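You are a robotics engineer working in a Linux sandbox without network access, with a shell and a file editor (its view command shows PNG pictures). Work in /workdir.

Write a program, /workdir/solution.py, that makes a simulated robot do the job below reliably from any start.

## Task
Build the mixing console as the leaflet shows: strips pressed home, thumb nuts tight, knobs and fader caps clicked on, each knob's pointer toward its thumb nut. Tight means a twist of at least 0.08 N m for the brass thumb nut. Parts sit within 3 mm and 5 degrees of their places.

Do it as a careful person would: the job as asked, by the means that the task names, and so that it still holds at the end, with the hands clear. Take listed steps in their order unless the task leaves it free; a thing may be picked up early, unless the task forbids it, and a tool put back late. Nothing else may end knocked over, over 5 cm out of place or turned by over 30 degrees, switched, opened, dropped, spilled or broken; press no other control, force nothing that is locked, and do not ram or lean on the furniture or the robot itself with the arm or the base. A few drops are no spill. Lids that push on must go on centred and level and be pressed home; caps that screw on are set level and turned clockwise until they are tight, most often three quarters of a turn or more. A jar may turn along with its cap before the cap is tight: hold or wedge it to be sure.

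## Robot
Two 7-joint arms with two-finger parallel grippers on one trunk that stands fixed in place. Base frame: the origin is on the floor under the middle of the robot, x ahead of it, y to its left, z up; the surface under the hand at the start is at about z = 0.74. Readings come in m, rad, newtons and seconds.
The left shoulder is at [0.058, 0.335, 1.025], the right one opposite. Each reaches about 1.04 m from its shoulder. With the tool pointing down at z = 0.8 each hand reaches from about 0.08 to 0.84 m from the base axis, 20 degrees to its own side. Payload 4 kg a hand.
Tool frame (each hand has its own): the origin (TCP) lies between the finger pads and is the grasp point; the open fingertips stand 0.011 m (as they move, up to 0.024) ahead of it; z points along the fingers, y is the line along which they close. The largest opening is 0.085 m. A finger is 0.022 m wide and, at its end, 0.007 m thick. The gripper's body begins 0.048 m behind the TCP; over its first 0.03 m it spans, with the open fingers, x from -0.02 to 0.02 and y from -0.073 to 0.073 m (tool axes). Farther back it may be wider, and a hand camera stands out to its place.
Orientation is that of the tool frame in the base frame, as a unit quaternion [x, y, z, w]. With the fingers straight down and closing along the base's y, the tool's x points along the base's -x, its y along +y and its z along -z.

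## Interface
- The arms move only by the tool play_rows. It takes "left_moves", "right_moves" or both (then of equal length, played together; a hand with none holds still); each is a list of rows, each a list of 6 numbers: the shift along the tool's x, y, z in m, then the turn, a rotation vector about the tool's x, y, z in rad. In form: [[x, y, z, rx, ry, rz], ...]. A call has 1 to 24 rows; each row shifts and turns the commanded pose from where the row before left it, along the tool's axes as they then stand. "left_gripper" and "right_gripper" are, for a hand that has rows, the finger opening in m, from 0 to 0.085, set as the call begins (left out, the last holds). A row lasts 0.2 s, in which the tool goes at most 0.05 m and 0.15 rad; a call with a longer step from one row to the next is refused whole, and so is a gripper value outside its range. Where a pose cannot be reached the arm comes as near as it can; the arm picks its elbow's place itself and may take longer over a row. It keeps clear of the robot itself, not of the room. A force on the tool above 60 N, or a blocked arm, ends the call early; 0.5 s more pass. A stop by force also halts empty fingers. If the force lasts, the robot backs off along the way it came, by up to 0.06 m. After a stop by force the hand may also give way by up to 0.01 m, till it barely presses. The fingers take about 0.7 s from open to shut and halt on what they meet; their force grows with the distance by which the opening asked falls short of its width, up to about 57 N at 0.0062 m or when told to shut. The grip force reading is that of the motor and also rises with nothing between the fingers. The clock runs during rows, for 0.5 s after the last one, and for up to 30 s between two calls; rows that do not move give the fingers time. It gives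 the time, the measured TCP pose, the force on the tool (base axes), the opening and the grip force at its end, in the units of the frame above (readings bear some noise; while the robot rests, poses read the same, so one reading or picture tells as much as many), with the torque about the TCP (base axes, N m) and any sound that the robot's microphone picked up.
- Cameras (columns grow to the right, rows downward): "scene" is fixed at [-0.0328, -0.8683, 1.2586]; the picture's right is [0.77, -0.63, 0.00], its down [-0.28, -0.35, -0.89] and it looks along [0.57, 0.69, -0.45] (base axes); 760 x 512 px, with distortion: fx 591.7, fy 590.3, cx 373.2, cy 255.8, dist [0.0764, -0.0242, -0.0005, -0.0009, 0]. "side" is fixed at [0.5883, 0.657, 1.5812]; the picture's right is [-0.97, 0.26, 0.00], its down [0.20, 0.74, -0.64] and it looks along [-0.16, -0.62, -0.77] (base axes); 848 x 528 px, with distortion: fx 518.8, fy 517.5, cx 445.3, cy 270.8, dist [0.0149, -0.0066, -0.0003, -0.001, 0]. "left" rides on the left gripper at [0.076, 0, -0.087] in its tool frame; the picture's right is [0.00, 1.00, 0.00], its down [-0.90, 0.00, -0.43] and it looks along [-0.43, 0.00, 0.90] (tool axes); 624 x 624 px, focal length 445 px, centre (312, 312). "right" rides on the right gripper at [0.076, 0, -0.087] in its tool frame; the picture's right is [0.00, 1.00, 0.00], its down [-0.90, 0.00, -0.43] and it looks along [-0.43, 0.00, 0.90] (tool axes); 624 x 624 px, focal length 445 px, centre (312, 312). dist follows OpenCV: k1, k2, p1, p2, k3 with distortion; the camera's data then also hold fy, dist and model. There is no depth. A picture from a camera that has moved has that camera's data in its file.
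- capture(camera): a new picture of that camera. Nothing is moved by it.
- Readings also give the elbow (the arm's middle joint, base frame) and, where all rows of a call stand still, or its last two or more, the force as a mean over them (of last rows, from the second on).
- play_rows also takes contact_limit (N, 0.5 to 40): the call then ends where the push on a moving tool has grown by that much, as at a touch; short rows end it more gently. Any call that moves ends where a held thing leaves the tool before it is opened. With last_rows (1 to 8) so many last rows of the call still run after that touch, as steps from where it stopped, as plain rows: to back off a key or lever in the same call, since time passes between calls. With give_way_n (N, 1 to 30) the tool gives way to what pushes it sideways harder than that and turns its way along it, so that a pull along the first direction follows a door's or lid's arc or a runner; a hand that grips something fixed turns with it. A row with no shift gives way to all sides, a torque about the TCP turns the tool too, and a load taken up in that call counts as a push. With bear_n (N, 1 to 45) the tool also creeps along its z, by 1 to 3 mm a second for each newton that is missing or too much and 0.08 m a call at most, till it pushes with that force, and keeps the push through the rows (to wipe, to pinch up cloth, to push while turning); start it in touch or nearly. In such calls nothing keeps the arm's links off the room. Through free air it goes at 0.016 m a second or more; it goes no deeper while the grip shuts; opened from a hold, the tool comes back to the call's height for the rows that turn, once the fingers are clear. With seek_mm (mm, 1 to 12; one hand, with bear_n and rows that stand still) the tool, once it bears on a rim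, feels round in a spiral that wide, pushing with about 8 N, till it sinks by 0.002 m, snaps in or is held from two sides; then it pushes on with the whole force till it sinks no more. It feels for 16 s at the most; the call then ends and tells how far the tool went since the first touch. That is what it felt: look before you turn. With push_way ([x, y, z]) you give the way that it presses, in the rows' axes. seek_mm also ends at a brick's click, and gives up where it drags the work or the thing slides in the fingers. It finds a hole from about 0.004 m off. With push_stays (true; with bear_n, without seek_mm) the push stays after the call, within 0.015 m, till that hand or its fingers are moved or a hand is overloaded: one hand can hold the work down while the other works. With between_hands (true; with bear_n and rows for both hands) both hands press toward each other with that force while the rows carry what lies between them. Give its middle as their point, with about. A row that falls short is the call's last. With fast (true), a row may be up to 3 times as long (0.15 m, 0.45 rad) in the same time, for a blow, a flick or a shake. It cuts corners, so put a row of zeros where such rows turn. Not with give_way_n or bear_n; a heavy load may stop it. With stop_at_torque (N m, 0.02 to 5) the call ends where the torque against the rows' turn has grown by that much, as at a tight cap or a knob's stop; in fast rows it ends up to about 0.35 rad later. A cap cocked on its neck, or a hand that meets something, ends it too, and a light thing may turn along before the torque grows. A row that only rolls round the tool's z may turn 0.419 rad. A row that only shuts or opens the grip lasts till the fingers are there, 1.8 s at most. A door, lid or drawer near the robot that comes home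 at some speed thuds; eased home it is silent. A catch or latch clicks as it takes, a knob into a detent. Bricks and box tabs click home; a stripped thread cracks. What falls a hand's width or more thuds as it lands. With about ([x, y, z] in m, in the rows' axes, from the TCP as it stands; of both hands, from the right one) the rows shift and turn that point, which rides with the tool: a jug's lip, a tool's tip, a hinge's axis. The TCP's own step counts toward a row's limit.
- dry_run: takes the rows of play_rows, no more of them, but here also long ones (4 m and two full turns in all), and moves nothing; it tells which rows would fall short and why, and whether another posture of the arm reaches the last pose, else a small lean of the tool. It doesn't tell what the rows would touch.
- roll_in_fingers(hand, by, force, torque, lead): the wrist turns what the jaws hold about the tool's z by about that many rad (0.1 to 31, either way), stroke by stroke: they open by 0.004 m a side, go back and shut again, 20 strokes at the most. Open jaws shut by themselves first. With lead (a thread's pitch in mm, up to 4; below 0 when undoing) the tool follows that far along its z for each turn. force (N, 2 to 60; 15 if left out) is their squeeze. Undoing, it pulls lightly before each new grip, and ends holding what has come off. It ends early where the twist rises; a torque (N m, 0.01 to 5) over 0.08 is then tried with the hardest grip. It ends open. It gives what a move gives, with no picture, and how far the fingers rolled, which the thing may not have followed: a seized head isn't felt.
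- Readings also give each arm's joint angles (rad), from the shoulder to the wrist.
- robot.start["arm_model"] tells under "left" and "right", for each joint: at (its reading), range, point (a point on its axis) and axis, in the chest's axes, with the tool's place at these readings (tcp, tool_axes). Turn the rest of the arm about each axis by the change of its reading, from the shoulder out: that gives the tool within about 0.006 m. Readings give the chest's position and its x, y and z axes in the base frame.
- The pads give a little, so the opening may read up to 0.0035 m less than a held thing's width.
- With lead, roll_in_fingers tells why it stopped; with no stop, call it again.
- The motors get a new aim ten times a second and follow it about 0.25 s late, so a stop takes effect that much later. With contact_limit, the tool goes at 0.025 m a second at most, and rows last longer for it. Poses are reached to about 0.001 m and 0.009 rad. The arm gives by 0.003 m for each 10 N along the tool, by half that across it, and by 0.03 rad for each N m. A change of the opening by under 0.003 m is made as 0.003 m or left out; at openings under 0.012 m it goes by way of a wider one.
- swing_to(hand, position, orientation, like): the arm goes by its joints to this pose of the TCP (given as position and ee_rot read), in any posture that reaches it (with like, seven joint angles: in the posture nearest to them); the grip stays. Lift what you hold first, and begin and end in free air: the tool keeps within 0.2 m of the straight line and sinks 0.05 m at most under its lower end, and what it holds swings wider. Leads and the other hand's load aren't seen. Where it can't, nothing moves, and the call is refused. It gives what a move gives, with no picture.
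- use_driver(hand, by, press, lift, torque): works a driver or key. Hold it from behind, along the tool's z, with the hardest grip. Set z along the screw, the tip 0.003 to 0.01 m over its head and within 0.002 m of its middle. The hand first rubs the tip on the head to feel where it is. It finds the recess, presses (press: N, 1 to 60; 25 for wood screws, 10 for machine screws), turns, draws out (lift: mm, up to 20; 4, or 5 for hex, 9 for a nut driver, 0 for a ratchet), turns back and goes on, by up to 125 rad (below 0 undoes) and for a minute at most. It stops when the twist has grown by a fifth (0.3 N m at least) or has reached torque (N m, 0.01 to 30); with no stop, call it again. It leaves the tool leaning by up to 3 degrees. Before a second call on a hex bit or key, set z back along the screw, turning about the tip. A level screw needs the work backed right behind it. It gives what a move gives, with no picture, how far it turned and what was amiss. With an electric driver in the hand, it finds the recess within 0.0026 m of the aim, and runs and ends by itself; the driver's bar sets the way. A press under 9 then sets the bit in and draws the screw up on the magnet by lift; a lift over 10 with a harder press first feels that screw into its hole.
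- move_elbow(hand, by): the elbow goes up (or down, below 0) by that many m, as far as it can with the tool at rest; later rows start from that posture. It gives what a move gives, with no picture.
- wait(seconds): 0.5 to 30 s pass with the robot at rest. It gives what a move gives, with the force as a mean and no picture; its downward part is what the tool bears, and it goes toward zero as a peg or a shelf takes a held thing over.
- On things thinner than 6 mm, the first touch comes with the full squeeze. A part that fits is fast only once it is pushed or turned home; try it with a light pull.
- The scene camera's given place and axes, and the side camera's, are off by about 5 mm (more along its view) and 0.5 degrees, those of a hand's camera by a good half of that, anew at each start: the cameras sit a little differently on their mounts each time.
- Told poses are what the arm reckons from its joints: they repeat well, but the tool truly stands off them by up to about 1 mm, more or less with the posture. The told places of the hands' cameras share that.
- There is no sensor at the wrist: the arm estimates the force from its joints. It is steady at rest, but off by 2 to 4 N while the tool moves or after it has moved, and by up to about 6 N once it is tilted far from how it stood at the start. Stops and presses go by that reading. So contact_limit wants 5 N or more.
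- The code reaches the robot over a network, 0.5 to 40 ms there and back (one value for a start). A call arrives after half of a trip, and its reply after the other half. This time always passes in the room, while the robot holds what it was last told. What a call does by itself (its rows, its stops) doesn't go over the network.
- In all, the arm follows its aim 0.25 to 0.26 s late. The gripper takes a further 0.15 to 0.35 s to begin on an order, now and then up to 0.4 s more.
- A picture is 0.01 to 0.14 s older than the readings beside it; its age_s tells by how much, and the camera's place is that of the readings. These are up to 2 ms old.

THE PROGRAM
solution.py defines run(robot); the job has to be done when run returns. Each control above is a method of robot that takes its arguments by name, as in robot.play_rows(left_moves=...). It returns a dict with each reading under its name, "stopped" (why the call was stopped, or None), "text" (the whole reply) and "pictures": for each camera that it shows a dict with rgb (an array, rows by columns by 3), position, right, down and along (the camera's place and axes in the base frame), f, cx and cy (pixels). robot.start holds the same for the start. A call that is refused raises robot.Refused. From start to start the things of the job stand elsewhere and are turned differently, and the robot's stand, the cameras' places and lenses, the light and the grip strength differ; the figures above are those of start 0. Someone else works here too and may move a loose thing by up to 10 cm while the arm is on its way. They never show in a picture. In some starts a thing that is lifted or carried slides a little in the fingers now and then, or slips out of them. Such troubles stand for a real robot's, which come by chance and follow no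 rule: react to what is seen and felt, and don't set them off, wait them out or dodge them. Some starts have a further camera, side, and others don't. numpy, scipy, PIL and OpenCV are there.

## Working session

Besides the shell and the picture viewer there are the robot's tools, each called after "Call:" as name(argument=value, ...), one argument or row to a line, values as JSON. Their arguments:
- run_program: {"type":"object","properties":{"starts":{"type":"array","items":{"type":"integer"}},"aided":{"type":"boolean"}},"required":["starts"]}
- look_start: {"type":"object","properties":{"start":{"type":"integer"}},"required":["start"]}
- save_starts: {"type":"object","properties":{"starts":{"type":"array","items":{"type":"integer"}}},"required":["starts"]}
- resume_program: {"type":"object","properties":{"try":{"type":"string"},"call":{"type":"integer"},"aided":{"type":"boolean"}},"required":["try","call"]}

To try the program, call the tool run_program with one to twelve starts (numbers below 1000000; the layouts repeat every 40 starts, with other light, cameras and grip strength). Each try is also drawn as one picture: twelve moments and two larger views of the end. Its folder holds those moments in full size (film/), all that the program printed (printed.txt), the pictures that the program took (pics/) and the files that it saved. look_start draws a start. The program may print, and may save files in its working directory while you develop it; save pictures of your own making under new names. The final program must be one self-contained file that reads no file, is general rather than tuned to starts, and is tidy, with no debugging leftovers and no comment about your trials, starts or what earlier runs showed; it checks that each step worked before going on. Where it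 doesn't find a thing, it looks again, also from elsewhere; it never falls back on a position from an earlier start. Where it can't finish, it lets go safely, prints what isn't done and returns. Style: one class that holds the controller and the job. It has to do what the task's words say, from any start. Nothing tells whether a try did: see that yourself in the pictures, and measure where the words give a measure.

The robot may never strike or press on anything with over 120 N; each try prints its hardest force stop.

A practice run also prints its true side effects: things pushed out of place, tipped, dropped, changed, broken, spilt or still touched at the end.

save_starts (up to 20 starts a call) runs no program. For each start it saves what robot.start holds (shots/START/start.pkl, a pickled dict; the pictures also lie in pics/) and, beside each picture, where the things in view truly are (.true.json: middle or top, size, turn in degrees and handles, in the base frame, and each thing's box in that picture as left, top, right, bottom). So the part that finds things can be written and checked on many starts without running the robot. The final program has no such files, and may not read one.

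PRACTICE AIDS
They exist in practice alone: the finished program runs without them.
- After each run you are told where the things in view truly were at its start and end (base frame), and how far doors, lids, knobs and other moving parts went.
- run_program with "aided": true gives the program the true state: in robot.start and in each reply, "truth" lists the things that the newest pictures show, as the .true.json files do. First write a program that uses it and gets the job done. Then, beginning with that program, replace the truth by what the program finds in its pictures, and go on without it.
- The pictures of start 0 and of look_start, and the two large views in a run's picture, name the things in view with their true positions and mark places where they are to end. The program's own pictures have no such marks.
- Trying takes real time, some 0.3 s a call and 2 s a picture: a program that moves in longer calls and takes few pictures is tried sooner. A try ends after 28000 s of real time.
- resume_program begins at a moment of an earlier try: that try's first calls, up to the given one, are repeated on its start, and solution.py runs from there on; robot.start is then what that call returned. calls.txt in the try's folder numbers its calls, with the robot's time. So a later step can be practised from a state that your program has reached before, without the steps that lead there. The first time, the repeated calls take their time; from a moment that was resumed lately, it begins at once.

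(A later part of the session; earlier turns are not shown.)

```bash
cd /workdir; cat src/e_job.py; cat dev/wrap.py dev/build.py dev/vt.py
```

```text
# The job

# Left-hand poses (x, y, z, forward lean, spin) from which its camera covers its half of the bench.
SURVEY = ((0.60, 0.14, 1.12, 0.12, 0.0), (0.63, 0.35, 1.12, 0.12, 0.45), (0.38, 0.34, 1.15, 0.0, 0.6))
PRESS_LIMITS = {"strip": 55.0, "large knob": 27.0, "small knob": 27.0, "cap": 27.0}
PRESS_GIVE = 0.65 * MM
NUT_TORQUE = 0.16


def name_of(kind, bay):
    return f"thumb nut of the {COLOURS[bay]} strip" if kind == "nut" else f"{COLOURS[bay]} {kind}"


class ConsoleBuilder:
    """Drives the two arms, one at a time, and keeps a map of where every thing is."""

    def __init__(self, robot):
        self.robot, self.state = robot, robot.start
        self.hand = None
        self.mounts, self.tones = {hand: np.eye(4) for hand in HANDS}, {}
        self.console = self.leaflet = self.bench = self.held = None
        self.loose, self.fitted = [], {}

    # Moving

    def call(self, control, **arguments):
        self.state = getattr(self.robot, control)(**arguments)
        return self.state

    def tool(self, hand=None):
        hand = hand or self.hand
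        return pose(Rotation.from_quat(self.state[hand + "_ee_rot"]).as_matrix(), self.state[hand + "_position"])

    def roll(self, hand):
        return self.state[hand + "_joint angles"][6] * (1 if hand == "left" else -1)

    def opening(self):
        return round(max(self.state[self.hand + "_width"], 0), 3)

    def force(self):
        return np.array(self.state[self.hand + "_wrist_force"])

    def play(self, rows, opening=None, **options):
        """Plays rows on the working hand, in as many calls as they need; False if it was stopped."""
        if opening is not None:
            options[self.hand + "_gripper"] = float(opening)
        for first in range(0, len(rows), 24):
            options[self.hand + "_moves"] = np.array(rows[first:first + 24], float).tolist()
            if self.call("play_rows", **options)["stopped"]:
                return False
        return True

    def glide(self, frames, opening=None, stride=0.048, **options):
        """Moves the tool straight from pose to pose; False if it was stopped."""
        rows, here = [], self.tool()
        for frame in frames:
            shift, turn = frame[:3, 3] - here[:3, 3], rotation_vector(here[:3, :3].T @ frame[:3, :3])
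            count = int(max(np.linalg.norm(shift) / stride, np.linalg.norm(turn) / 0.148)) + 1
            rows += [np.r_[shift @ here[:3, :3] @ rotation(turn * i / count), turn] / count for i in range(count)]
            here = frame
        return self.play(rows, opening, **options)

    def nudge(self, shift):
        """Shifts the tool's aim, which a blocked tool turns into a push."""
        return self.play([np.r_[shift @ self.tool()[:3, :3], 0, 0, 0]])

    def settle(self, frame):
        """Brings the tool to a pose nearby as exactly as it will go."""
        for _ in range(3):
            self.glide([frame])
            error = inverse(self.tool()) @ frame
            if np.linalg.norm(error[:2, 3]) < 0.3 * MM and np.linalg.norm(rotation_vector(error[:3, :3])) < 0.005:
                break

    def feel(self, frame, limit=6.0, stride=0.004):
        """Moves slowly to a pose; False if the tool met something on the way."""
        return self.glide([frame], stride=stride, contact_limit=limit)

    def grip(self, opening):
        self.play([np.zeros(6)], opening)

    def travel(self, goal, opening=None):
        """Takes the tool to a pose by a route over all things, and checks that it got there."""
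        for _ in range(2):
            load = [shape("hand", max(self.opening(), opening or 0)).surface]
            load += [apply(self.held.frame, self.held.shape.surface)] if self.held else []
            tall = [self.leaflet] if self.leaflet else []
            route = plan_route(self.hand, self.tool(), goal, self.roll(self.hand), np.vstack(load), tall)
            if route is None:
                raise RuntimeError("there is no clear way for the hand")
            self.glide(route, opening)
            self.check_hold()
            error = inverse(self.tool()) @ goal
            if np.linalg.norm(error[:3, 3]) < 5 * MM and np.linalg.norm(rotation_vector(error[:3, :3])) < 0.04:
                return
        raise RuntimeError("the hand did not get to where it was sent")

    def park(self):
        """Takes the working hand out to its own side."""
        place = np.array([0.32, np.sign(SHOULDERS[self.hand][1]) * 0.58, 1.0])
        self.travel(vantage(self.hand, place, 0, np.clip(self.roll(self.hand), -1.5, 1.5), []))

    def use(self, hand):
        if self.hand not in (None, hand):
            self.park()
        self.hand = hand

    def effort(self, hand, frame):
        """A cost for getting a hand to a pose."""
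        return 0.8 * (hand != self.hand) + 0.1 * abs(posture(hand, frame).roll - self.roll(hand))

    # Looking

    def assembly(self):
        return [self.console] + [moved(part, self.console.frame @ part.frame) for part in self.fitted.values()]

    def fixed(self):
        return self.assembly() + ([self.leaflet] if self.leaflet else [])

    def picture(self):
        return self.robot.capture(camera=self.hand)["pictures"][self.hand], make_thing("hand", self.opening(), self.tool())

    def look(self):
        picture, hand = self.picture()
        return make_view(picture, self.mounts[self.hand], self.tones[self.hand], hand)

    def look_at(self, point, distance, roll):
        """A view of a place by whichever hand has the easier way there, or None."""
        frames = {hand: vantage(hand, point, distance, roll, self.fixed()) for hand in ([self.hand] if self.held else HANDS)}
        hands = [hand for hand in frames if frames[hand] is not None]
        if not hands:
            return None
        self.use(min(hands, key=lambda hand: self.effort(hand, frames[hand]) + 8 * frames[hand][2, 2]))
        self.travel(frames[self.hand], None if self.held else 0.085)
        return self.look()

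    def sweep(self, hand, poses):
        """Views of the bench from one hand; they also give the table's tone in its camera."""
        self.hand, side = hand, np.sign(SHOULDERS[hand][1])
        shots = [self.picture()]
        for x, y, z, lean, spin in poses:
            self.travel(tool_frame([x, side * y, z, 0, -lean, side * spin]), 0.085)
            shots.append(self.picture())
        self.tones[hand] = table_tone([picture for picture, _ in shots])
        return [make_view(picture, self.mounts[hand], self.tones[hand], fingers) for picture, fingers in shots]

    def calibrate(self, hand, views):
        """Finds how the hand's camera really sits, from views of the console at three wrist rolls."""
        self.use(hand)
        views = list(views)
        for roll in np.array([2.1, 0, -2.1]) * np.sign(self.roll(hand)):
            frame = vantage(hand, middle(self.console) + 0.02 * UP, 0.17, roll, self.fixed())
            if frame is not None:
                self.travel(frame)
                views.append(self.look())
        fit = fit_edges(views, [self.console], [], [0.006, 0.006, 0, 0, 0, 0.02], (16, 9, 5, 3),
                        mount_slack=[0.005] * 3 + [0.01] * 3)
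        if fit.share < 0.5:
            raise RuntimeError(f"the {hand} camera's views of the console do not agree")
        self.console, self.mounts[hand] = moved(self.console, fit.frame), self.mounts[hand] @ fit.mount
        return [moved(view, view.frame @ fit.mount) for view in views]

    def survey(self):
        """Finds the console and the leaflet, calibrates the cameras and maps the parts."""
        views = {"right": self.sweep("right", SURVEY), "left": self.sweep("left", SURVEY[::-1])}
        self.console = find_console(views["left"] + views["right"])
        if self.console is None:
            raise RuntimeError("the console is not in sight")
        self.leaflet = find_leaflet(views["left"] + views["right"], [self.console])
        self.hand = "right"
        self.take_in(self.calibrate("left", views["left"]) + self.calibrate("right", views["right"]))
        self.search(lambda: len(self.loose) >= len(STEPS) * len(COLOURS), rolls=(0,))
        corners = np.vstack([apply(thing.frame, thing.shape.corners) for thing in [self.console, *self.loose]])
        self.bench = cv2.convexHull(corners[:, :2].astype(np.float32))[:, 0].astype(float)

    def take_in(self, views):
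        """Brings the map up to date: forgets parts that are gone, and adds or corrects those in view."""
        for view in views:
            self.loose = [part for part in self.loose if not is_gone(view, part, self.fixed() + self.loose)]
        known = [part.colour for part in [*self.loose, *self.fitted.values(), self.held] if part and part.kind == "strip"]
        for colour in set(COLOURS) - set(known):
            strip = find_strip(views, colour, self.fixed() + [part for part in self.loose if part.kind == "strip"])
            self.loose += [strip] if strip else []
        large = self.fixed() + [part for part in self.loose if part.kind == "strip"]
        for view in views:
            for blob in part_blobs(view, large):
                old = [part for part in self.loose if part.kind != "strip"
                       and np.linalg.norm((middle(part) - blob.place)[:2]) < 0.015]
                if all(part.doubt > 0.05 + range_doubt(view, blob.place) for part in old):
                    new = identify(view, blob.colour, blob.centre, large)
                    if new and all(new.doubt < part.doubt for part in old):
                        self.loose = [part for part in self.loose if not any(part is other for other in old)] + [new]

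    def search(self, is_found, near=None, rolls=(0, 2.1, -2.1)):
        """Looks round a place, then over the whole bench from other sides, until something is found."""
        spots = [(x, y) for y, xs in zip((0.5, 0.17, -0.17, -0.5), [(0.35, 0.6, 0.85), (0.85, 0.6, 0.35)] * 2) for x in xs]
        looks = [(near[:2], roll) for roll in (2.1, -2.1, 0) if near is not None]
        for spot, roll in looks + [(spot, roll) for roll in rolls for spot in spots]:
            if is_found():
                break
            view = self.look_at(np.r_[spot, TABLE_Z], 0.26, roll)
            if view is not None:
                self.take_in([view])

    def locate_console(self, view):
        """Measures the console's pose anew; False if the view does not show it where it was."""
        others = self.loose + ([moved(self.held, view.hand.frame @ self.held.frame)] if self.held else [])
        fit = fit_edges([view], self.assembly(), others, [0.003, 0.003, 0.001, 0, 0, 0.01], (12, 6, 3))
        if fit.count < 80 or fit.share < 0.5:
            return False
        self.console = moved(self.console, fit.frame)
        return True

    def recover_console(self):
        """Finds the console again after it has moved."""
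        for roll in (2.1, 0, -2.1):
            view = self.look_at(middle(self.console), 0.3, roll)
            found = view and find_console([view])
            if found:
                self.console = moved(found, shifted(found.frame, UP * (TABLE_Z - found.frame[2, 3])))
                if self.locate_console(view):
                    return self.take_in([view])
        raise RuntimeError("the console is not where it was")

    def examine(self, part):
        """Measures a loose part from where the hand is; None if it is not there as the map had it."""
        view = self.look()
        others = self.fixed() + [other for other in self.loose if other is not part]
        if part.kind == "strip":
            fit = fit_edges([view], [part], others, [0.006, 0.006, 0.001, 0.005, 0.005, 0.08], (16, 9, 5, 3))
            seen = moved(part, fit.frame) if fit.share > 0.45 and fit.count > 60 else None
        else:
            seen = examine_part(view, part, others)
        self.loose = [other for other in self.loose if other is not part] + ([seen] if seen else [])
        self.take_in([view])
        return seen if seen and (seen.kind, seen.colour) == (part.kind, part.colour) else None

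    # Handling

    def check_hold(self):
        if self.held and abs(self.opening() - self.held.width) > 3 * MM:
            kind, self.held = self.held.kind, None
            raise RuntimeError(f"the {kind} has slipped out of the fingers")

    def pick(self, part, plan):
        """Picks a part up; False if it lies otherwise than planned, so that a new plan is needed."""
        self.use(plan.hand)
        expected = part.frame @ plan.grasp.frame
        self.travel(backed(expected, HOVER), plan.grasp.opening)
        seen = self.examine(part)
        if seen is None:
            return False
        frame = seen.frame @ plan.grasp.frame
        change = inverse(expected) @ frame
        if np.linalg.norm(change[:3, 3]) > 0.012 or np.linalg.norm(rotation_vector(change[:3, :3])) > 0.25:
            return False
        self.glide([backed(frame, HOVER), backed(frame, 0.045)])
        self.settle(backed(frame, 0.022))
        if not self.feel(frame) and np.linalg.norm(self.tool()[:3, 3] - frame[:3, 3]) > 2.5 * MM:
            raise RuntimeError(f"the fingers met something on the way to the {part.kind}")
        self.grip(0)
        if abs(self.opening() - plan.grasp.width) > 2.5 * MM:
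            self.grip(plan.grasp.opening)
            raise RuntimeError(f"the fingers did not close on the {part.kind}")
        self.loose = [other for other in self.loose if other is not seen]
        self.held = moved(seen, shifted(inverse(plan.grasp.frame), (inverse(self.tool()) @ frame)[:3, 3] * [1, 0, 1]))
        self.held.width, self.held.play = self.opening(), plan.grasp.opening - plan.grasp.width
        self.glide([shifted(self.tool(), 0.02 * UP)])
        return True

    def let_go(self, play):
        """Opens the fingers a little and draws the hand back along them."""
        self.grip(self.held.width + play)
        self.held = None
        self.glide([backed(self.tool(), 0.045)])

    def set_down(self, rest):
        """Puts the held part on the bench."""
        self.travel(shifted(rest, 0.03 * UP) @ inverse(self.held.frame))
        self.measure_held(self.look())
        self.glide([shifted(rest, 0.008 * UP) @ inverse(self.held.frame)])
        self.feel(shifted(rest, -0.004 * UP) @ inverse(self.held.frame), 5.0, 0.002)
        self.check_hold()
        self.loose.append(moved(self.held, rest))
        self.let_go(self.held.play)

    def measure_held(self, view):
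        """Measures how the part sits in the fingers."""
        tool, others = view.hand.frame, self.fixed() + self.loose
        part = moved(self.held, tool @ self.held.frame)
        self.held = moved(self.held, inverse(tool) @ pose_in_hand(view, part, others))

    def aim(self, bay):
        """From one picture of both: the tool pose that puts the held part into its seat."""
        view, kind = self.look(), self.held.kind
        if not self.locate_console(view):
            return None
        self.measure_held(view)
        seat = self.console.frame @ seat_of(kind, bay)
        if "knob" in kind or kind == "cap":
            strip = moved(self.fitted["strip", bay], self.console.frame @ self.fitted["strip", bay].frame)
            others = [self.console, moved(self.held, view.hand.frame @ self.held.frame),
                      *(moved(p, self.console.frame @ p.frame) for key, p in self.fitted.items() if key != ("strip", bay))]
            fit = fit_edges([view], [strip], others, [0.3 * MM, 0.3 * MM, 0, 0, 0, 0.002], (3,))
            seat = fit.frame @ inverse(strip.frame) @ seat
        if kind == "nut":
            axes = view.hand.frame[:3, :3] @ self.held.frame[:3, :3]
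            seat = pose(yawed(np.arctan2(axes[1, 0], axes[0, 0])), seat[:3, 3])
        return seat @ inverse(self.held.frame)

    def height_over(self, frame):
        return self.tool()[2, 3] - frame[2, 3]

    def insert(self, bay):
        """Lowers the held part into its bay or onto its stud, shaft or lever; gives the tool's pose at the seat."""
        kind, entry = self.held.kind, ENTRY[self.held.kind]
        seat = self.console.frame @ seat_of(kind, bay)
        goal = seat @ inverse(self.held.frame)
        self.travel(aloft(self.hand, goal, apply(self.held.frame, self.held.shape.corners)))
        self.feel(shifted(goal, (entry + 0.006) * UP), stride=0.006)
        misses = 0
        for _ in range(24):
            self.check_hold()
            goal = self.aim(bay)
            if goal is None:
                raise RuntimeError("the console is not where it was")
            error = np.linalg.norm((goal - self.tool())[:2, 3]) + 0.06 * np.linalg.norm((goal - self.tool())[:2, 0])
            if misses:
                self.glide([shifted(self.tool(), 0.003 * UP)])
            reach, angle = 0.55 * MM * np.sqrt(max(misses - 1, 0)), 2.4 * misses
            goal = shifted(goal, reach * np.array([np.cos(angle), np.sin(angle), 0]))
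            self.settle(shifted(goal, (entry + 0.003) * UP))
            if error > 0.003:
                continue
            self.feel(shifted(goal, -0.001 * UP), 8.0, 0.004)
            height = self.height_over(goal)
            if height < entry - 2.4 * MM:
                return goal
            misses += 1
            self.held = moved(self.held, shifted(self.held.frame, (height - entry) * UP))
        raise RuntimeError(f"the {kind} does not go on")

    def heard(self, sound):
        return any(line.startswith("heard") and sound in line for line in self.state["text"].splitlines())

    def press(self, limit):
        """Pushes straight down, harder step by step, until something snaps home; then eases off."""
        rest, start, aim = self.force(), self.tool()[:3, 3], np.zeros(3)
        snapped = self.heard("snap")
        while not snapped and self.force()[2] - rest[2] < limit and aim[2] > -0.012 - 1.3 * limit * PRESS_GIVE:
            step = np.r_[(self.force() - rest)[:2] * 0.3 * MM, -3 * MM]
            aim += step
            pushed = self.nudge(step)
            snapped = self.heard("snap")
            if not pushed:
                return snapped
        load = max(self.force()[2] - rest[2], 1e-3)
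        stored = aim - (self.tool()[:3, 3] - start)
        if load > 3:
            self.nudge(-stored * (1 - 3 / load))
        return snapped

    def screw(self):
        """Turns the held nut down its stud until it is tight."""
        rolled = 0.0
        for _ in range(4):
            reply = self.call("roll_in_fingers", hand=self.hand, by=31.0, force=20.0, torque=NUT_TORQUE, lead=1.0)
            if "twist" in reply["text"]:
                return True
            if "hold nothing" in reply["text"]:
                break
        return False

    def fit(self, bay):
        """Fits the held part and checks it."""
        part = self.held
        self.insert(bay)
        if part.kind == "nut":
            home = self.screw()
        else:
            home = self.press(PRESS_LIMITS[part.kind])
        self.let_go(0.008)
        if not home:
            raise RuntimeError(f"the {part.kind} did not go home")
        self.fitted[part.kind, bay] = moved(part, seat_of(part.kind, bay))
        self.look()

    def candidates(self, kind, bay):
        parts = [part for part in self.loose if part.kind == kind and part.colour in (bay, None)]
        return sorted(parts, key=lambda part: np.linalg.norm(middle(part) - self.tool()[:3, 3]))

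    def bring(self, kind, bay):
        """Fetches a part, by way of other places on the bench if need be, and fits it."""
        last_seen = None
        for _ in range(8):
            self.search(lambda: self.candidates(kind, bay), last_seen)
            if not self.candidates(kind, bay):
                raise RuntimeError("it is not in sight")
            part = self.candidates(kind, bay)[0]
            last_seen = middle(part)
            plan = plan_part(part, self.console.frame @ seat_of(kind, bay), self.fixed(), self.loose, self.bench, self.effort)
            if plan is None:
                raise RuntimeError("the hands cannot get at it")
            if self.pick(part, plan):
                if plan.rest is None:
                    return self.fit(bay)
                self.set_down(plan.rest)
        raise RuntimeError("it could not be picked up")

    def back_off(self):
        """After a failure: gets the hand free and empty."""
        if self.held:
            self.let_go(0.008)
        self.glide([backed(self.tool(), 0.05)])

    def draw_console_near(self):
        """Slides the console a little by a wall between its bays, if the arms would not reach all its seats."""
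        home = self.console.frame
        for _ in range(3):
            if worst_stretch(self.console.frame) < FULL_STRETCH - 4 * MM:
                return
            goal = plan_console(self.console, home, self.loose)
            walls = [pose(yawed(flip) @ DOWN, (x * MM, y * MM, 0.062))
                     for x, y, flip in product((-69, -27, 15), (-40, -5, 30), (np.pi / 2, -np.pi / 2))]
            _, hand, wall = min(((max(working_strain(hand, frame @ wall) for frame in (self.console.frame, goal))
                                  + 30 * np.linalg.norm(wall[:2, 3]), hand, wall) for hand in HANDS for wall in walls),
                                key=lambda option: option[0])
            self.use(hand)
            self.travel(backed(self.console.frame @ wall, HOVER), 0.022)
            if not self.locate_console(self.look()):
                self.recover_console()
                continue
            self.settle(backed(self.console.frame @ wall, 0.02))
            if self.feel(self.console.frame @ wall):
                self.grip(0)
                self.glide([goal @ wall], stride=0.004)
                self.console = moved(self.console, self.tool() @ inverse(wall))
                self.grip(0.022)
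            self.glide([backed(self.tool(), 0.05)])
            self.recover_console()

    def build(self):
        """Does the leaflet's steps in their order and says what is left undone."""
        self.survey()
        self.draw_console_near()
        for kind, bay in product(STEPS, COLOURS):
            for _ in range(3):
                try:
                    self.bring(kind, bay)
                    break
                except (RuntimeError, self.robot.Refused) as trouble:
                    print(f"{name_of(kind, bay)}: {trouble}")
                    self.back_off()
        self.park()
        undone = [name_of(*key) for key in product(STEPS, COLOURS) if key not in self.fitted]
        print("Not done: " + ", ".join(undone) if undone else "The console is built.")


def run(robot):
    ConsoleBuilder(robot).build()


import pickle, time, traceback, sys
np.set_printoptions(suppress=True, linewidth=220, precision=1)
LOG = open("log.txt", "w")
def log(*a):
    print(*a, file=LOG); LOG.flush()
def yaw_of(f): return np.degrees(np.arctan2(-f[0, 1], f[1, 1]))
def brief(f): return "[%.1f %.1f %.1f|%.1f t%.1f]" % (*(f[:3, 3] * 1000), yaw_of(f), np.degrees(np.arccos(min(1, abs(f[2, 2])))))
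def pack(t):
    if isinstance(t, SimpleNamespace): return {k: v for k, v in vars(t).items() if k != "shape"} | {"_thing": 1}
    if isinstance(t, list): return [pack(x) for x in t]
    if isinstance(t, dict): return {k: pack(v) for k, v in t.items()}
    return t
def unpack(t):
    if isinstance(t, dict) and "_thing" in t: return SimpleNamespace(**{k: v for k, v in t.items() if k != "_thing"}, shape=shape(t["kind"], t["colour"]))
    if isinstance(t, list): return [unpack(x) for x in t]
    if isinstance(t, dict): return {k: unpack(v) for k, v in t.items()}
    return t
_fit_edges = fit_edges
def fit_edges(views, group, others, slack, *a, **k):
    r = _fit_edges(views, group, others, slack, *a, **k)
    log("      fit", group[0].kind, r.shift * 1000, r.count, "%.2f" % r.share)
    return r
class Dev(ConsoleBuilder):
    calls = 0; pics = 0; t0 = time.time()
    def snapshot(self): return pack({k: v for k, v in vars(self).items() if k not in ("robot", "state")})
    def call(self, control, **a):
        r = super().call(control, **a); self.calls += 1; h = self.hand
        extra = [l[:110] for l in r["text"].split("\n") if l and not l.startswith(("left", "right", "chest", "time_s", "truth"))]
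        log("   c%d t%.0f %s n%d %s" % (self.calls, r["time_s"], h[0], len(a.get(h + "_moves", [])), "L" if "contact_limit" in a else ""), brief(self.tool()), "w%.1f" % (r[h + "_width"] * 1000), self.force(), "q3 %.1f r%.2f" % (r[h + "_joint angles"][2], self.roll(h)), extra or "")
        return r
    def picture(self):
        o = self.robot.capture(camera=self.hand); p = o["pictures"][self.hand]; self.calls += 1; self.pics += 1
        hand = make_thing("hand", self.opening(), self.tool())
        pickle.dump(dict(pic={k: v for k, v in p.items() if k != "rgb"}, png=cv2.imencode(".png", p["rgb"])[1], tool=self.tool(), opening=self.opening(), state=self.snapshot(), truth=o.get("truth"), by=sys._getframe(2).f_code.co_name), open("v%03d.pkl" % self.pics, "wb"))
        log("   c%d PIC v%03d" % (self.calls, self.pics), sys._getframe(2).f_code.co_name)
        return p, hand
    def bring(self, kind, bay):
        log("== bring", kind, COLOURS[bay], "call", self.calls, "real %.0f" % (time.time() - self.t0))
        pickle.dump(self.snapshot(), open("s%04d.pkl" % self.calls, "wb"))
        try: return super().bring(kind, bay)
        except Exception as e:
            log("!! ", repr(e)); raise
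    def pick(self, part, plan):
        log(" pick", part.kind, brief(part.frame), plan.hand, "tool", brief(part.frame @ plan.grasp.frame), "rest", None if plan.rest is None else brief(plan.rest))
        r = super().pick(part, plan)
        if not r: log(" REPLAN")
        return r
    def aim(self, bay):
        g = super().aim(bay)
        log("  aim", None if g is None else (brief(g), "held", brief(self.held.frame)))
        return g
    def survey(self):
        super().survey()
        log("survey", brief(self.console.frame), self.leaflet and brief(self.leaflet.frame), len(self.loose), {h: (m[:3, 3] * 1000, rotation_vector(m[:3, :3]) * 1000) for h, m in self.mounts.items()})
        pickle.dump(self.snapshot(), open("map.pkl", "wb"))
        print("survey", len(self.loose), "t", self.state["time_s"], "real %.0f" % (time.time() - self.t0))
def run(robot):
    d = Dev(robot)
    try:
        MAIN(d)
    except Exception:
        log(traceback.format_exc()); print(traceback.format_exc()[-700:])
    print("t", d.state["time_s"], "real %.0f" % (time.time() - d.t0), "calls", d.calls)
import sys,glob,pickle,base64
src=''.join(open(f).read() for f in sorted(glob.glob('/workdir/src/?_*.py')))
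if len(sys.argv)>1:
    src+=open('/workdir/dev/wrap.py').read()
    if len(sys.argv)>2: src+='SAVED=%r\n'%open(sys.argv[2],'rb').read()+'def restore(d):\n    vars(d).update(unpack(pickle.loads(SAVED)))\n'
    src+='def MAIN(d):\n    '+sys.argv[1].replace('\\n','\n    ')+'\n'
compile(src,'solution.py','exec')
open('/workdir/solution.py','w').write(src); print(len(src.splitlines()),'lines')
import sys,pickle,glob,json,time
exec(''.join(open(f'/workdir/src/{n}.py').read() for n in ('a_shapes','b_vision','c_find','d_plan')))
np.set_printoptions(suppress=True,linewidth=200,precision=3)
def load(f): return pickle.load(open(f,'rb'))
def view_of(pic,tone,mount=np.eye(4),hand=None):
    if 'tcp' in pic:
        p,R=pic['tcp']; h=hand or ('left' if np.allclose(pic['reading']['left_position'],p) else 'right'); w=pic['reading'][h+'_width']
    else: p,R,w=pic['_tcp']
    return make_view(pic,mount,tone,make_thing('hand',round(max(w,0),3),pose(R,p)))
def overlay(view,things,others=(),scale=2,reach=3,crop=None):
    im=cv2.resize(view.rgb.astype(np.uint8)[:,:,::-1],None,fx=scale,fy=scale,interpolation=cv2.INTER_CUBIC)
    for t in things:
        e=find_edges(view,[t],[o for o in list(things)+list(others) if o is not t],reach)
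        for p,f,g in zip(project(view,e.points),e.found,e.good):
            q=tuple(int(v) for v in np.round(((p+0.5)*scale-0.5)*16)); 
            ok=g and np.linalg.norm(p-f)<1.2
            cv2.circle(im,q,14,(0,255,0) if ok else (255,0,255),-1,cv2.LINE_AA,4)
    return im
def survey_pics(s):
    st=load(f'/workdir/shots/{s}/start.pkl'); out={}
    for h in HANDS:
        p=dict(st['pictures'][h]); p['_tcp']=(np.array(st[h+'_position']),Rotation.from_quat(st[h+'_ee_rot']).as_matrix(),0.085)
        out[h]=[p]+[load(f'/workdir/runs/008_start{s}/s{k}{h[0]}.pkl') for k in range(3)]
    return out
def truth(s):
    return json.load(open(f'/workdir/shots/{s}/pics/000_scene.true.json'))['things']
PAL=np.array([[200,180,130],[255,0,0],[255,255,0],[0,200,0],[0,0,255],[170,170,200],[120,50,20],[40,40,40]],np.uint8)
def unpack(t):
    if isinstance(t, dict) and "_thing" in t: return SimpleNamespace(**{k: v for k, v in t.items() if k != "_thing"}, shape=shape(t["kind"], t["colour"]))
    if isinstance(t, list): return [unpack(x) for x in t]
    if isinstance(t, dict): return {k: unpack(v) for k, v in t.items()}
    return t
def yaw_of(f): return np.degrees(np.arctan2(-f[0, 1], f[1, 1]))
def brief(f): return "[%.1f %.1f %.1f|%.1f t%.1f]" % (*(f[:3, 3] * 1000), yaw_of(f), np.degrees(np.arccos(min(1, abs(f[2, 2])))))
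def replay(run,n):
    d=load(f'/workdir/runs/{run}/v{n:03d}.pkl'); S=SimpleNamespace(**unpack(d['state'])); pic=dict(d['pic'],rgb=cv2.imdecode(d['png'],1))
    S.assembly=[S.console]+[moved(p,S.console.frame@p.frame) for p in S.fitted.values()]
    S.fixed=S.assembly+([S.leaflet] if S.leaflet else []); S.truth=d['truth']; S.by=d['by']
    return make_view(pic,S.mounts[S.hand],S.tones[S.hand],make_thing('hand',d['opening'],d['tool'])),S
```

```bash
cd /workdir; for s in 0 7 23 8; do echo "#### $s"; grep -nE "^(==|!!|survey| REPLAN)" runs/014_start$s/log.txt | awk '{printf "%s | ", $0} END {print ""}' | sed 's/RuntimeError//g; s/== bring//g; s/real [0-9]*//g' | cut -c1-3500; done
```

```text
#### 0
31:survey [586.4 -93.6 740.0|-89.2 t0.0] [820.0 -64.0 740.0|-88.5 t25.2] 20 {'left': (array([ 1.6,  2.8, -2.5]), array([ 0.5, -0.7, -4.5])), 'right': (array([-2.1, -0.9, -3.2]), array([-0.3, -1.5, -0.5]))} | 32: strip red call 28  | 83: strip yellow call 70  | 119: strip green call 100  | 175: strip blue call 147  | 208: nut red call 174  | 236: nut yellow call 196  | 284: nut green call 235  | 288: REPLAN | 336: nut blue call 276  | 361: REPLAN | 367: REPLAN | 373: REPLAN | 379: REPLAN | 385: REPLAN | 391: REPLAN | 397: REPLAN | 403: REPLAN | 404:!!  ('it could not be picked up') | 406: nut blue call 328  | 435: REPLAN | 441: REPLAN | 447: REPLAN | 453: REPLAN | 459: REPLAN | 465: REPLAN | 471: REPLAN | 477: REPLAN | 478:!!  ('it could not be picked up') | 480: nut blue call 384  | 532: large knob red call 430  | 567: large knob yellow call 458  | 583:!!  ('the hand did not get to where it was sent') | 587: large knob yellow call 474  | 590:!!  ('the hand did not get to where it was sent') | 592: large knob yellow call 477  | 595:!!  ('the hand did not get to where it was sent')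 | 597: large knob green call 480  | 646: large knob blue call 519  | 650:!!  ('the hand did not get to where it was sent') | 652: large knob blue call 522  | 656:!!  ('the hand did not get to where it was sent') | 658: large knob blue call 525  | 662:!!  ('the hand did not get to where it was sent') | 664: small knob red call 528  | 668:!!  ('the hand did not get to where it was sent') | 670: small knob red call 531  | 674:!!  ('the hand did not get to where it was sent') | 676: small knob red call 534  | 680:!!  ('the hand did not get to where it was sent') | 682: small knob yellow call 537  | 697:!!  ('the hand did not get to where it was sent') | 701: small knob yellow call 552  | 704:!!  ('the hand did not get to where it was sent') | 706: small knob yellow call 555  | 709:!!  ('the hand did not get to where it was sent') | 711: small knob green call 558  | 956:!!  ('the small knob does not go on') | 960: small knob green call 707  | 963:!!  ('the hand did not get to where it was sent') | 965: small knob green call 710  | 968:!!  ('the hand did not get to where it was sent') | 970: small knob blue call 713  | 988:!!  ('the console is not where it was') | 992: small knob blue call 729  | 995:!!  ('the hand did not get to where it was sent') | 997: small knob blue call 732  | 1000:!!  ('the hand did not get to where it was sent') | 1002: cap red call 735  | 1016:!!  ('the hand did not get to where it was sent') | 1020: cap red call 749  | 1023:!!  ('the hand did not get to where it was sent') | 1025: cap red call 752  | 1028:!!  ('the hand did not get to where it was sent') | 1030: cap yellow call 755  | 1100: cap green call 802  | 1153: cap blue call 845  | 1168:!!  ('the hand did not get to where it was sent') | 1172: cap blue call 860  | 1175:!!  ('the hand did not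 get to where it was sent') | 1177: cap blue call 863  | 1180:!!  ('the hand did not get to where it was sent') | 
#### 7
31:survey [478.1 57.6 740.0|-87.8 t0.0] [716.0 0.0 740.0|-88.5 t25.2] 21 {'left': (array([-0.4,  4.1, -8.1]), array([-0.5,  1.1, -2.4])), 'right': (array([-2.9,  1.7,  1.1]), array([-0.1, -0.7,  3.4]))} | 32: strip red call 28  | 85: strip yellow call 72  | 117: strip green call 98  | 166: strip blue call 138  | 195: nut red call 161  | 200: REPLAN | 204: REPLAN | 218:!!  ('the nut has slipped out of the fingers') | 220: nut red call 178  | 232:!!  ('the fingers did not close on the nut') | 234: nut red call 188  | 238: REPLAN | 266: nut yellow call 212  | 280: REPLAN | 308: nut green call 246  | 335: REPLAN | 339: REPLAN | 343: REPLAN | 347: REPLAN | 351: REPLAN | 355: REPLAN | 359: REPLAN | 363: REPLAN | 364:!!  ('it could not be picked up') | 366: nut green call 286  | 370: REPLAN | 374: REPLAN | 378: REPLAN | 382: REPLAN | 386: REPLAN | 390: REPLAN | 394: REPLAN | 398: REPLAN | 399:!!  ('it could not be picked up') | 401: nut green call 303  | 405: REPLAN | 409: REPLAN | 413: REPLAN | 417: REPLAN | 421: REPLAN | 425: REPLAN | 429: REPLAN | 433: REPLAN | 434:!!  ('it could not be picked up') | 436: nut blue call 320  | 464: large knob red call 342  | 513: large knob yellow call 381  | 565: large knob green call 418  | 597: large knob blue call 443  | 629: small knob red call 468  | 661: small knob yellow call 493  | 693: small knob green call 518  | 726: small knob blue call 544  | 758: cap red call 569  | 771:!!  ('the cap has slipped out of the fingers') | 773: cap red call 580  | 1028:!!  ('the cap does not go on') | 1032: cap red call 739  | 1115:!!  ('it is not in sight') | 1117: cap yellow call 822  | 1157: cap green call 851  | 1181: cap blue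 call 868  | 
#### 23
31:survey [654.1 -85.9 740.0|-93.0 t0.0] [804.0 -48.0 740.0|-91.5 t25.2] 20 {'left': (array([-0.8,  3.2, -1.2]), array([ 1.2,  7.1, -2.1])), 'right': (array([-1.7, -1.6,  2.7]), array([ 4.9, -1.7,  2.2]))} | 45: strip red call 39  | 74: strip yellow call 62  | 103: strip green call 85  | 156: strip blue call 129  | 191: nut red call 158  | 219: nut yellow call 180  | 266: nut green call 218  | 294: nut blue call 240  | 298: REPLAN | 304: REPLAN | 310: REPLAN | 316: REPLAN | 322: REPLAN | 328: REPLAN | 334: REPLAN | 340: REPLAN | 341:!!  ('it could not be picked up') | 343: nut blue call 271  | 373: REPLAN | 379: REPLAN | 385: REPLAN | 391: REPLAN | 397: REPLAN | 403: REPLAN | 409: REPLAN | 415: REPLAN | 416:!!  ('it could not be picked up') | 418: nut blue call 328  | 448: REPLAN | 454: REPLAN | 460: REPLAN | 466: REPLAN | 472: REPLAN | 478: REPLAN | 484: REPLAN | 490: REPLAN | 491:!!  ('it could not be picked up') | 493: large knob red call 385  | 526: large knob yellow call 411  | 538:!!  ('the large knob has slipped out of the fingers') | 540: large knob yellow call 421  | 564: REPLAN | 570: REPLAN | 575: REPLAN | 580: REPLAN | 585: REPLAN | 590: REPLAN | 605:!!  ('the hand did not get to where it was sent') | 609: large knob yellow call 468  | 612:!!  ('the hand did not get to where it was sent') | 614: large knob green call 471  | 628:!!  ('the hand did not get to where it was sent') | 632: large knob green call 485  | 635:!!  ('the hand did not get to where it was sent') | 637: large knob green call 488  | 640:!!  ('the hand did not get to where it was sent') | 642: large knob blue call 491  | 655:!!  ('the fingers did not close on the large knob') | 657: large knob blue call 502  | 661: REPLAN | 685:!!  ('the hand did not get to where it was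 sent') | 687: large knob blue call 524  | 691:!!  ('the hand did not get to where it was sent') | 693: small knob red call 527  | 727: small knob yellow call 554  | 741:!!  ('the hand did not get to where it was sent') | 745: small knob yellow call 568  | 748:!!  ('the hand did not get to where it was sent') | 750: small knob yellow call 571  | 753:!!  ('the hand did not get to where it was sent') | 755: small knob green call 574  | 767:!!  ('the hand did not get to where it was sent') | 771: small knob green call 586  | 774:!!  ('the hand did not get to where it was sent') | 776: small knob green call 589  | 779:!!  ('the hand did not get to where it was sent') | 781: small knob blue call 592  | 1021:!!  ('the small knob does not go on') | 1025: small knob blue call 736  | 1028:!!  ('the hand did not get to where it was sent') | 1030: small knob blue call 739  | 1033:!!  ('the hand did not get to where it was sent') | 1035: cap red call 742  | 1047:!!  ('the cap has slipped out of the fingers') | 1049: cap red call 752  | 1052:!!  ('the hand did not get to where it was sent') | 1054: cap red call 755  | 1057:!!  ('the hand did not get to where it was sent') | 1059: cap yellow call 758  | 1063:!!  ('the hand did not get to where it was sent') | 1065: cap yellow call 761  | 1069:!!  ('the hand did not get to where it was sent') | 1071: cap yellow call 764  | 1075:!!  ('the hand did not get to where it was sent') | 1077: cap green call 767  | 1145: cap blue call 812  | 
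#### 8
31:survey [579.3 17.2 740.0|-87.8 t0.0] [804.0 44.0 740.0|-87.0 t25.2] 20 {'left': (array([ 0.9,  0.3, -2.3]), array([ 1.7, -2.2,  1.3])), 'right': (array([ 0.7,  0.9, -1.5]), array([-1.4, -6.9,  0.2]))} | 32: strip red call 28  | 83: strip yellow call 70  | 327:!!  ('the strip does not go on') | 331: strip yellow call 239  | 413:!!  ('it is not in sight') | 415: strip yellow call 321  | 500:!!  ('it is not in sight') | 502: strip green call 406  | 538:!!  ('the console is not where it was') | 542: strip green call 437  | 554: REPLAN | 572: REPLAN | 590: REPLAN | 608: REPLAN | 622:!!  ('the hands cannot get at it') | 624: strip green call 505  | 625:!!  ('the hands cannot get at it') | 627: strip blue call 506  | 664:!!  ('the console is not where it was') | 668: strip blue call 538  | 726:!!  ('the hand did not get to where it was sent') | 728: strip blue call 596  | 731:!!  ('the hand did not get to where it was sent') | 733: nut red call 599  | 756: REPLAN | 780: REPLAN | 784: REPLAN | 801:!!  ('the console is not where it was') | 805: nut red call 653  | 830:!!  ('the console is not where it was') | 834: nut red call 676  | 852: REPLAN | 860: REPLAN | 868: REPLAN | 876: REPLAN | 884: REPLAN | 892: REPLAN | 900: REPLAN | 908: REPLAN | 909:!!  ('it could not be picked up') | 911: nut yellow call 735  | 929: REPLAN | 937: REPLAN | 945: REPLAN | 953: REPLAN | 961: REPLAN | 970: REPLAN | 978: REPLAN | 986: REPLAN | 987:!!  ('it could not be picked up') | 989: nut yellow call 794  | 1008: REPLAN | 1017: REPLAN | 1025: REPLAN | 1033: REPLAN | 1041: REPLAN | 1049: REPLAN | 1057: REPLAN | 1065: REPLAN | 1066:!!  ('it could not be picked up') | 1068: nut yellow call 853  | 1086: REPLAN | 1094: REPLAN | 1102: REPLAN | 1110: REPLAN | 1118: REPLAN | 1126: REPLAN | 1134: REPLAN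 | 1142: REPLAN | 1143:!!  ('it could not be picked up') | 1145: nut green call 912  | 1164: REPLAN | 1171: REPLAN | 1178: REPLAN | 1185: REPLAN | 1192: REPLAN | 1199: REPLAN | 1206: REPLAN | 1213: REPLAN | 1214:!!  ('it could not be picked up') | 1216: nut green call 957  | 1235: REPLAN | 1242: REPLAN | 1249: REPLAN | 1256: REPLAN | 1263: REPLAN | 1270: REPLAN | 1277: REPLAN | 1284: REPLAN | 1285:!!  ('it could not be picked up') | 1287: nut green call 1002  | 1306: REPLAN | 1313: REPLAN | 1320: REPLAN | 1327: REPLAN | 1334: REPLAN | 1341: REPLAN | 1348: REPLAN | 1355: REPLAN | 1356:!!  ('it could not be picked up') | 1358: nut blue call 1047  | 1377: REPLAN | 1384: REPLAN | 1391: REPLAN | 1398: REPLAN | 1405: REPLAN | 1412: REPLAN | 1419: REPLAN | 1426: REPLAN | 1427:!!  ('it could not be picked up') | 1429: nut blue call 1092  | 1448: REPLAN | 1455: REPLAN | 1462: REPLAN | 1469: REPLAN | 1476: REPLAN | 1483: REPLAN | 1490: REPLAN | 1497: REPLAN | 1498:!!  ('it could not be picked up') | 1500: nut blue call 1137  | 1519: REPLAN | 1526: REPLAN | 1533: REPLAN | 1540: REPLAN | 1547: REPLAN | 1554: REPLAN | 1561: REPLAN | 1568: REPLAN | 1569:!!  ('it could not be picked up') | 1571: large knob red call 1182  | 1588:!!  ('the console is not where it was') | 1592: large knob red call 1197  | 1648:!!  ('the hand did not get to where it was sent') | 1650: large knob red call 1253  | 1653:!!  ('the hand did not get to where it was sent') | 1655: large knob yellow call 1256  | 1687:!!  ('the hand did not get to where it was sent') | 1691: large knob yellow call 1285  | 1694:!!  ('the hand did not get to where it was sent') | 1696: large knob yellow call 1288  | 1699:!!  ('the hand 
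```

```bash
cd /workdir; sed -n '336,373p;567,596p' runs/014_start0/log.txt | cut -c1-260
```

```text
== bring nut blue call 276 real 1011
   c277 t920 r n22  [316.3 403.2 979.4|-109.1 t23.0] w85.1 [ 0.9 -0.5  0.3] q3 -0.2 r0.08 
   c278 PIC v045 look_at
   c279 t927 r n24  [319.0 -579.0 999.8|132.2 t0.2] w85.1 [-1.6  1.3 -0.6] q3 0.7 r-0.09 
   c280 t928 r n1  [317.9 -579.8 999.5|132.2 t0.3] w85.1 [-1.6  0.  -0.5] q3 0.7 r-0.09 
   c281 t932 l n9  [600.4 499.8 1000.1|-163.0 t0.3] w85.1 [-0.8  0.5 -0.2] q3 0.1 r0.06 
   c282 PIC v046 look_at
   c283 t934 l n6  [774.7 484.8 988.1|-168.5 t17.0] w85.1 [-0.3  0.3  0.7] q3 0.1 r0.05 
   c284 PIC v047 look_at
   c285 t936 l n9  [775.6 184.9 988.2|168.5 t17.4] w85.1 [ 0.4 -0.4 -0.9] q3 0.0 r0.01 
   c286 PIC v048 look_at
   c287 t938 l n7  [599.2 171.4 1001.4|162.9 t0.2] w85.1 [ 0.5 -1.7 -0.1] q3 -0.0 r0.01 
   c288 PIC v049 look_at
   c289 t941 l n8  [350.1 168.8 1000.0|150.5 t0.1] w85.1 [-0.1 -0.9 -0.1] q3 -0.1 r-0.01 
   c290 PIC v050 look_at
   c291 t944 l n10  [350.9 -169.7 1000.3|120.3 t0.0] w85.1 [0.1 0.9 0.5] q3 -0.3 r-0.12 
   c292 PIC v051 look_at
   c293 t946 l n7  [563.0 -134.7 994.5|137.0 t11.3] w85.1 [ 0.2 -0.6 -0.3] q3 -0.2 r-0.07 
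   c294 PIC v052 look_at
   c295 t949 l n7  [744.4 -104.3 968.9|147.5 t29.0] w85.1 [-0.3 -0.3 -1.6] q3 -0.2 r-0.07 
   c296 PIC v053 look_at
 pick nut [727.9 -359.2 740.0|-0.0 t0.0] right tool [727.9 -359.2 769.7|180.0 t0.0] rest None
   c297 t954 l n21  [320.2 580.8 1003.4|-133.3 t0.3] w85.1 [ 0.3  0.  -1. ] q3 0.3 r0.01 
   c298 t959 r n14  [728.6 -360.0 839.7|179.9 t0.2] w32.0 [ 0.  -0.6  0.1] q3 0.3 r-0.17 
   c299 PIC v054 examine
 REPLAN
   c300 t963 r n18  [702.5 -358.5 999.6|57.6 t5.9] w85.1 [ 0.6 -1.5 -0.8] q3 0.8 r1.82 
   c301 PIC v055 look_at
 pick nut [727.6 -360.8 740.0|-0.0 t0.0] right tool [727.6 -360.8 769.7|180.0 t0.0] rest None
   c302 t969 r n18  [726.6 -361.2 838.2|179.7 t0.3] w32.3 [-0.3 -0.4  0.9] q3 0.3 r-0.17 
   c303 PIC v056 examine
 REPLAN
   c304 t973 r n18  [702.2 -358.8 999.1|57.5 t5.8] w85.1 [1.  0.1 0.2] q3 0.7 r1.82 
   c305 PIC v057 look_at
 pick nut [728.0 -360.7 740.0|-0.0 t0.0] right tool [728.0 -360.7 769.7|180.0 t0.0] rest None
   c306 t978 r n18  [727.6 -360.9 839.6|-179.9 t0.2] w32.0 [-0.6  0.5 -0.5] q3 0.3 r-0.17 
   c307 PIC v058 examine
 REPLAN
== bring large knob yellow call 458 real 1562
 pick large knob [519.8 -475.8 740.0|96.0 t0.0] right tool [519.8 -475.8 768.1|156.0 t0.0] rest None
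   c459 t1464 l n18  [317.5 578.9 1000.9|-79.0 t0.1] w30.4 [-0.2  0.4 -0.6] q3 0.7 r-0.84 
   c460 t1467 r n9  [521.2 -476.0 838.4|156.2 t0.2] w33.9 [ 0.6 -0.1  1.8] q3 1.8 r0.96 
   c461 PIC v111 examine
      fit large knob [-0.   0.2 -0.   0.   0.  39.3] 149 0.94
   c462 t1468 r n2  [518.8 -476.5 813.4|155.2 t0.3] w33.9 [ 1.5  0.9 -0.3] q3 1.9 r1.00 
   c463 t1469 r n1  [518.6 -475.6 790.3|155.2 t0.2] w33.9 [ 0.6  0.8 -0.8] q3 1.9 r1.02 
   c464 t1470 r n1  [518.4 -476.1 790.2|155.2 t0.3] w33.9 [ 1.1  0.6 -0.5] q3 1.9 r1.02 
   c465 t1470 r n1  [518.5 -475.9 790.1|155.2 t0.3] w33.9 [0.5 0.  0.4] q3 1.9 r1.02 
   c466 t1472 r n6 L [519.2 -475.9 767.7|155.2 t0.3] w33.9 [0.8 0.  1. ] q3 1.9 r1.04 
   c467 t1473 r n1  [519.2 -475.9 767.7|155.2 t0.3] w22.1 [0.8 0.  1.1] q3 1.9 r1.04 
   c468 t1474 r n1  [519.0 -475.6 788.1|155.2 t0.3] w22.1 [-0.4  0.3 -1.2] q3 1.9 r1.03 
   c469 t1479 r n24  [625.1 -80.8 863.2|-44.2 t0.2] w22.1 [ 0.3  0.6 -0.3] q3 1.6 r-1.34 
   c470 t1480 r n2  [626.8 -81.5 863.3|-44.3 t0.2] w22.1 [ 0.  -1.6  0.4] q3 1.7 r-1.36 
   c471 t1481 r n4  [627.3 -81.5 863.4|-43.9 t0.5] w22.1 [-0.9 -0.1 -0.3] q3 1.7 r-1.37 
!!  RuntimeError('the hand did not get to where it was sent')
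   c472 t1482 r n1  [627.3 -81.5 863.5|-43.9 t0.5] w30.7 [-0.8 -0.1 -0.3] q3 1.7 r-1.37 
   c473 t1483 r n1  [626.4 -82.6 889.3|-43.9 t0.9] w30.7 [ 0.8  1.3 -0.8] q3 1.6 r-1.37 
   c474 t1483 r n2  [627.1 -83.9 897.9|-43.9 t0.9] w30.7 [ 0.   0.4 -0.4] q3 1.6 r-1.38 
== bring large knob yellow call 474 real 1584
   c475 t1485 r n16  [624.9 -80.6 900.0|-45.1 t1.4] w85.1 [ 1.3 -0.1 -0.3] q3 1.6 r-1.34 
   c476 t1486 r n16  [619.1 -74.0 900.5|-46.2 t1.8] w85.1 [ 0.7 -0.7  0.2] q3 1.5 r-1.29 
!!  RuntimeError('the hand did not get to where it was sent')
   c477 t1487 r n2  [620.2 -76.6 926.1|-46.7 t2.4] w85.1 [-0.2 -0.7 -1.5] q3 1.5 r-1.31 
== bring large knob yellow call 477 real 1587
   c478 t1488 r n15  [616.5 -72.2 927.7|-47.7 t2.9] w85.1 [0.8 0.  0.5] q3 1.7 r-1.31 
   c479 t1489 r n15  [610.8 -64.9 927.9|-49.1 t3.3] w85.1 [ 0.  -1.3  0.1] q3 1.5 r-1.22 
!!  RuntimeError('the hand did not get to where it was sent')
   c480 t1490 r n2  [611.8 -67.0 945.0|-49.1 t3.4] w85.1 [ 1.3 -0.9 -1.2] q3 1.6 r-1.25 
```

```bash
cd /workdir; sed -n '195,240p' runs/014_start7/log.txt | cut -c1-260
```

```text
== bring nut red call 161 real 256
 pick nut [476.7 -256.6 740.0|-0.0 t0.0] right tool [476.7 -256.6 769.7|180.0 t0.0] rest None
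   c162 t233 l n16  [319.9 580.8 999.3|-97.9 t0.4] w15.2 [-2.1 -1.8 -0.4] q3 0.6 r-0.52 
   c163 t237 r n14  [476.4 -256.5 839.2|-179.8 t0.1] w32.0 [-0.8 -0.1  1. ] q3 0.2 r0.02 
   c164 PIC v031 examine
 REPLAN
 pick nut [516.9 -320.3 740.0|-0.0 t0.0] right tool [516.9 -320.3 769.7|180.0 t0.0] rest None
   c165 t239 r n4  [517.0 -320.1 839.9|-179.9 t0.2] w32.0 [0.  2.9 1.3] q3 0.2 r-0.14 
   c166 PIC v032 examine
 REPLAN
 pick nut [579.1 457.5 740.0|-0.0 t0.0] left tool [579.1 457.5 769.7|180.0 t0.0] rest None
   c167 t243 r n11  [319.2 -578.8 1001.5|144.8 t0.3] w32.0 [-1.   1.2  0.5] q3 0.5 r-0.27 
   c168 t246 l n13  [580.2 456.6 840.8|-179.9 t0.2] w32.4 [-1.5 -1.3  0.6] q3 0.2 r0.36 
   c169 PIC v033 examine
      fit nut [-0.2  0.2  0.   0.  -0.  -0. ] 119 0.93
   c170 t248 l n2  [578.1 457.7 815.0|-179.8 t0.4] w32.4 [-1.2 -1.4  0.5] q3 0.2 r0.37 
   c171 t249 l n1  [578.4 457.4 790.9|179.7 t0.2] w32.4 [-1.  -2.6  0. ] q3 0.2 r0.38 
   c172 t250 l n1  [578.5 456.9 792.0|-179.8 t0.5] w32.0 [-0.4 -1.2 -0.5] q3 0.2 r0.36 
   c173 t250 l n1  [578.8 457.9 791.5|179.8 t0.5] w32.0 [-1.9 -1.7 -1.2] q3 0.2 r0.38 
   c174 t252 l n6 L [579.0 456.9 769.8|-179.8 t0.1] w32.4 [ 1.3 -1.7  0.7] q3 0.2 r0.37 
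   c175 t253 l n1  [578.9 456.9 769.7|-179.8 t0.1] w20.8 [ 1.2 -1.6  0.7] q3 0.2 r0.37 
   c176 t254 l n1  [578.7 457.1 790.5|-179.8 t0.1] w20.8 [ 0.5 -3.3 -2.6] q3 0.2 r0.37 
   c177 t257 l n15  [563.7 245.2 864.1|119.5 t0.5] w0.0 [-0.3 -1.6  0.1] q3 -0.1 r0.81 ['heard: thud', 'stopped in row 11 (left hand): the held thing left the tool; the commanded pose is now the measured one']
!!  RuntimeError('the nut has slipped out of the fingers')
   c178 t258 l n2  [563.4 244.7 914.3|119.5 t0.4] w0.0 [-1.3 -2.8 -1.3] q3 -0.1 r0.82 
== bring nut red call 178 real 280
 pick nut [575.9 568.3 740.0|-0.0 t0.0] left tool [575.9 568.3 769.7|180.0 t0.0] rest None
   c179 t261 l n10  [575.8 568.5 839.9|-180.0 t0.3] w32.0 [ 0.  -2.5  0.8] q3 0.1 r0.52 
   c180 PIC v034 examine
      fit nut [-0.2 -0.1  0.  -0.  -0.  -0. ] 113 0.88
   c181 t263 l n2  [575.8 567.9 814.7|179.9 t0.3] w32.0 [-1.  -0.5 -2.8] q3 0.1 r0.53 
   c182 t264 l n1  [576.2 568.7 792.1|179.9 t0.1] w32.0 [ 0.  -2.3 -0.2] q3 0.1 r0.53 
   c183 t264 l n1  [576.1 568.6 792.0|179.9 t0.1] w32.0 [ 0.2 -2.4 -0.2] q3 0.1 r0.53 
   c184 t265 l n1  [575.0 567.7 790.9|-179.5 t0.1] w32.0 [ 0.2 -2.7  0.1] q3 0.1 r0.52 
   c185 t267 l n6 L [576.0 568.2 769.5|179.9 t0.3] w32.0 [-2.1 -2.4  0. ] q3 0.1 r0.53 
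   c186 t268 l n1  [576.1 567.7 769.7|179.9 t0.5] w0.0 [-0.8 -2.7  0.4] q3 0.1 r0.54 
   c187 t269 l n1  [576.1 567.7 769.7|179.9 t0.5] w32.0 [-0.9 -2.7  0.4] q3 0.1 r0.54 
!!  RuntimeError('the fingers did not close on the nut')
   c188 t270 l n2  [576.0 568.2 820.5|179.9 t0.5] w32.0 [-1.3 -3.6  0.4] q3 0.1 r0.53 
== bring nut red call 188 real 291
 pick nut [575.8 568.2 740.1|-0.0 t0.0] left tool [575.8 568.2 769.7|180.0 t0.0] rest None
   c189 t272 l n3  [575.8 568.6 839.2|179.8 t0.2] w32.0 [-1.4 -2.   0. ] q3 0.2 r0.53 
   c190 PIC v035 examine
 REPLAN
   c191 t276 l n15  [575.8 568.2 1000.0|84.1 t0.3] w84.8 [-1.3 -0.3 -1.1] q3 -0.3 r2.00 
   c192 PIC v036 look_at
```

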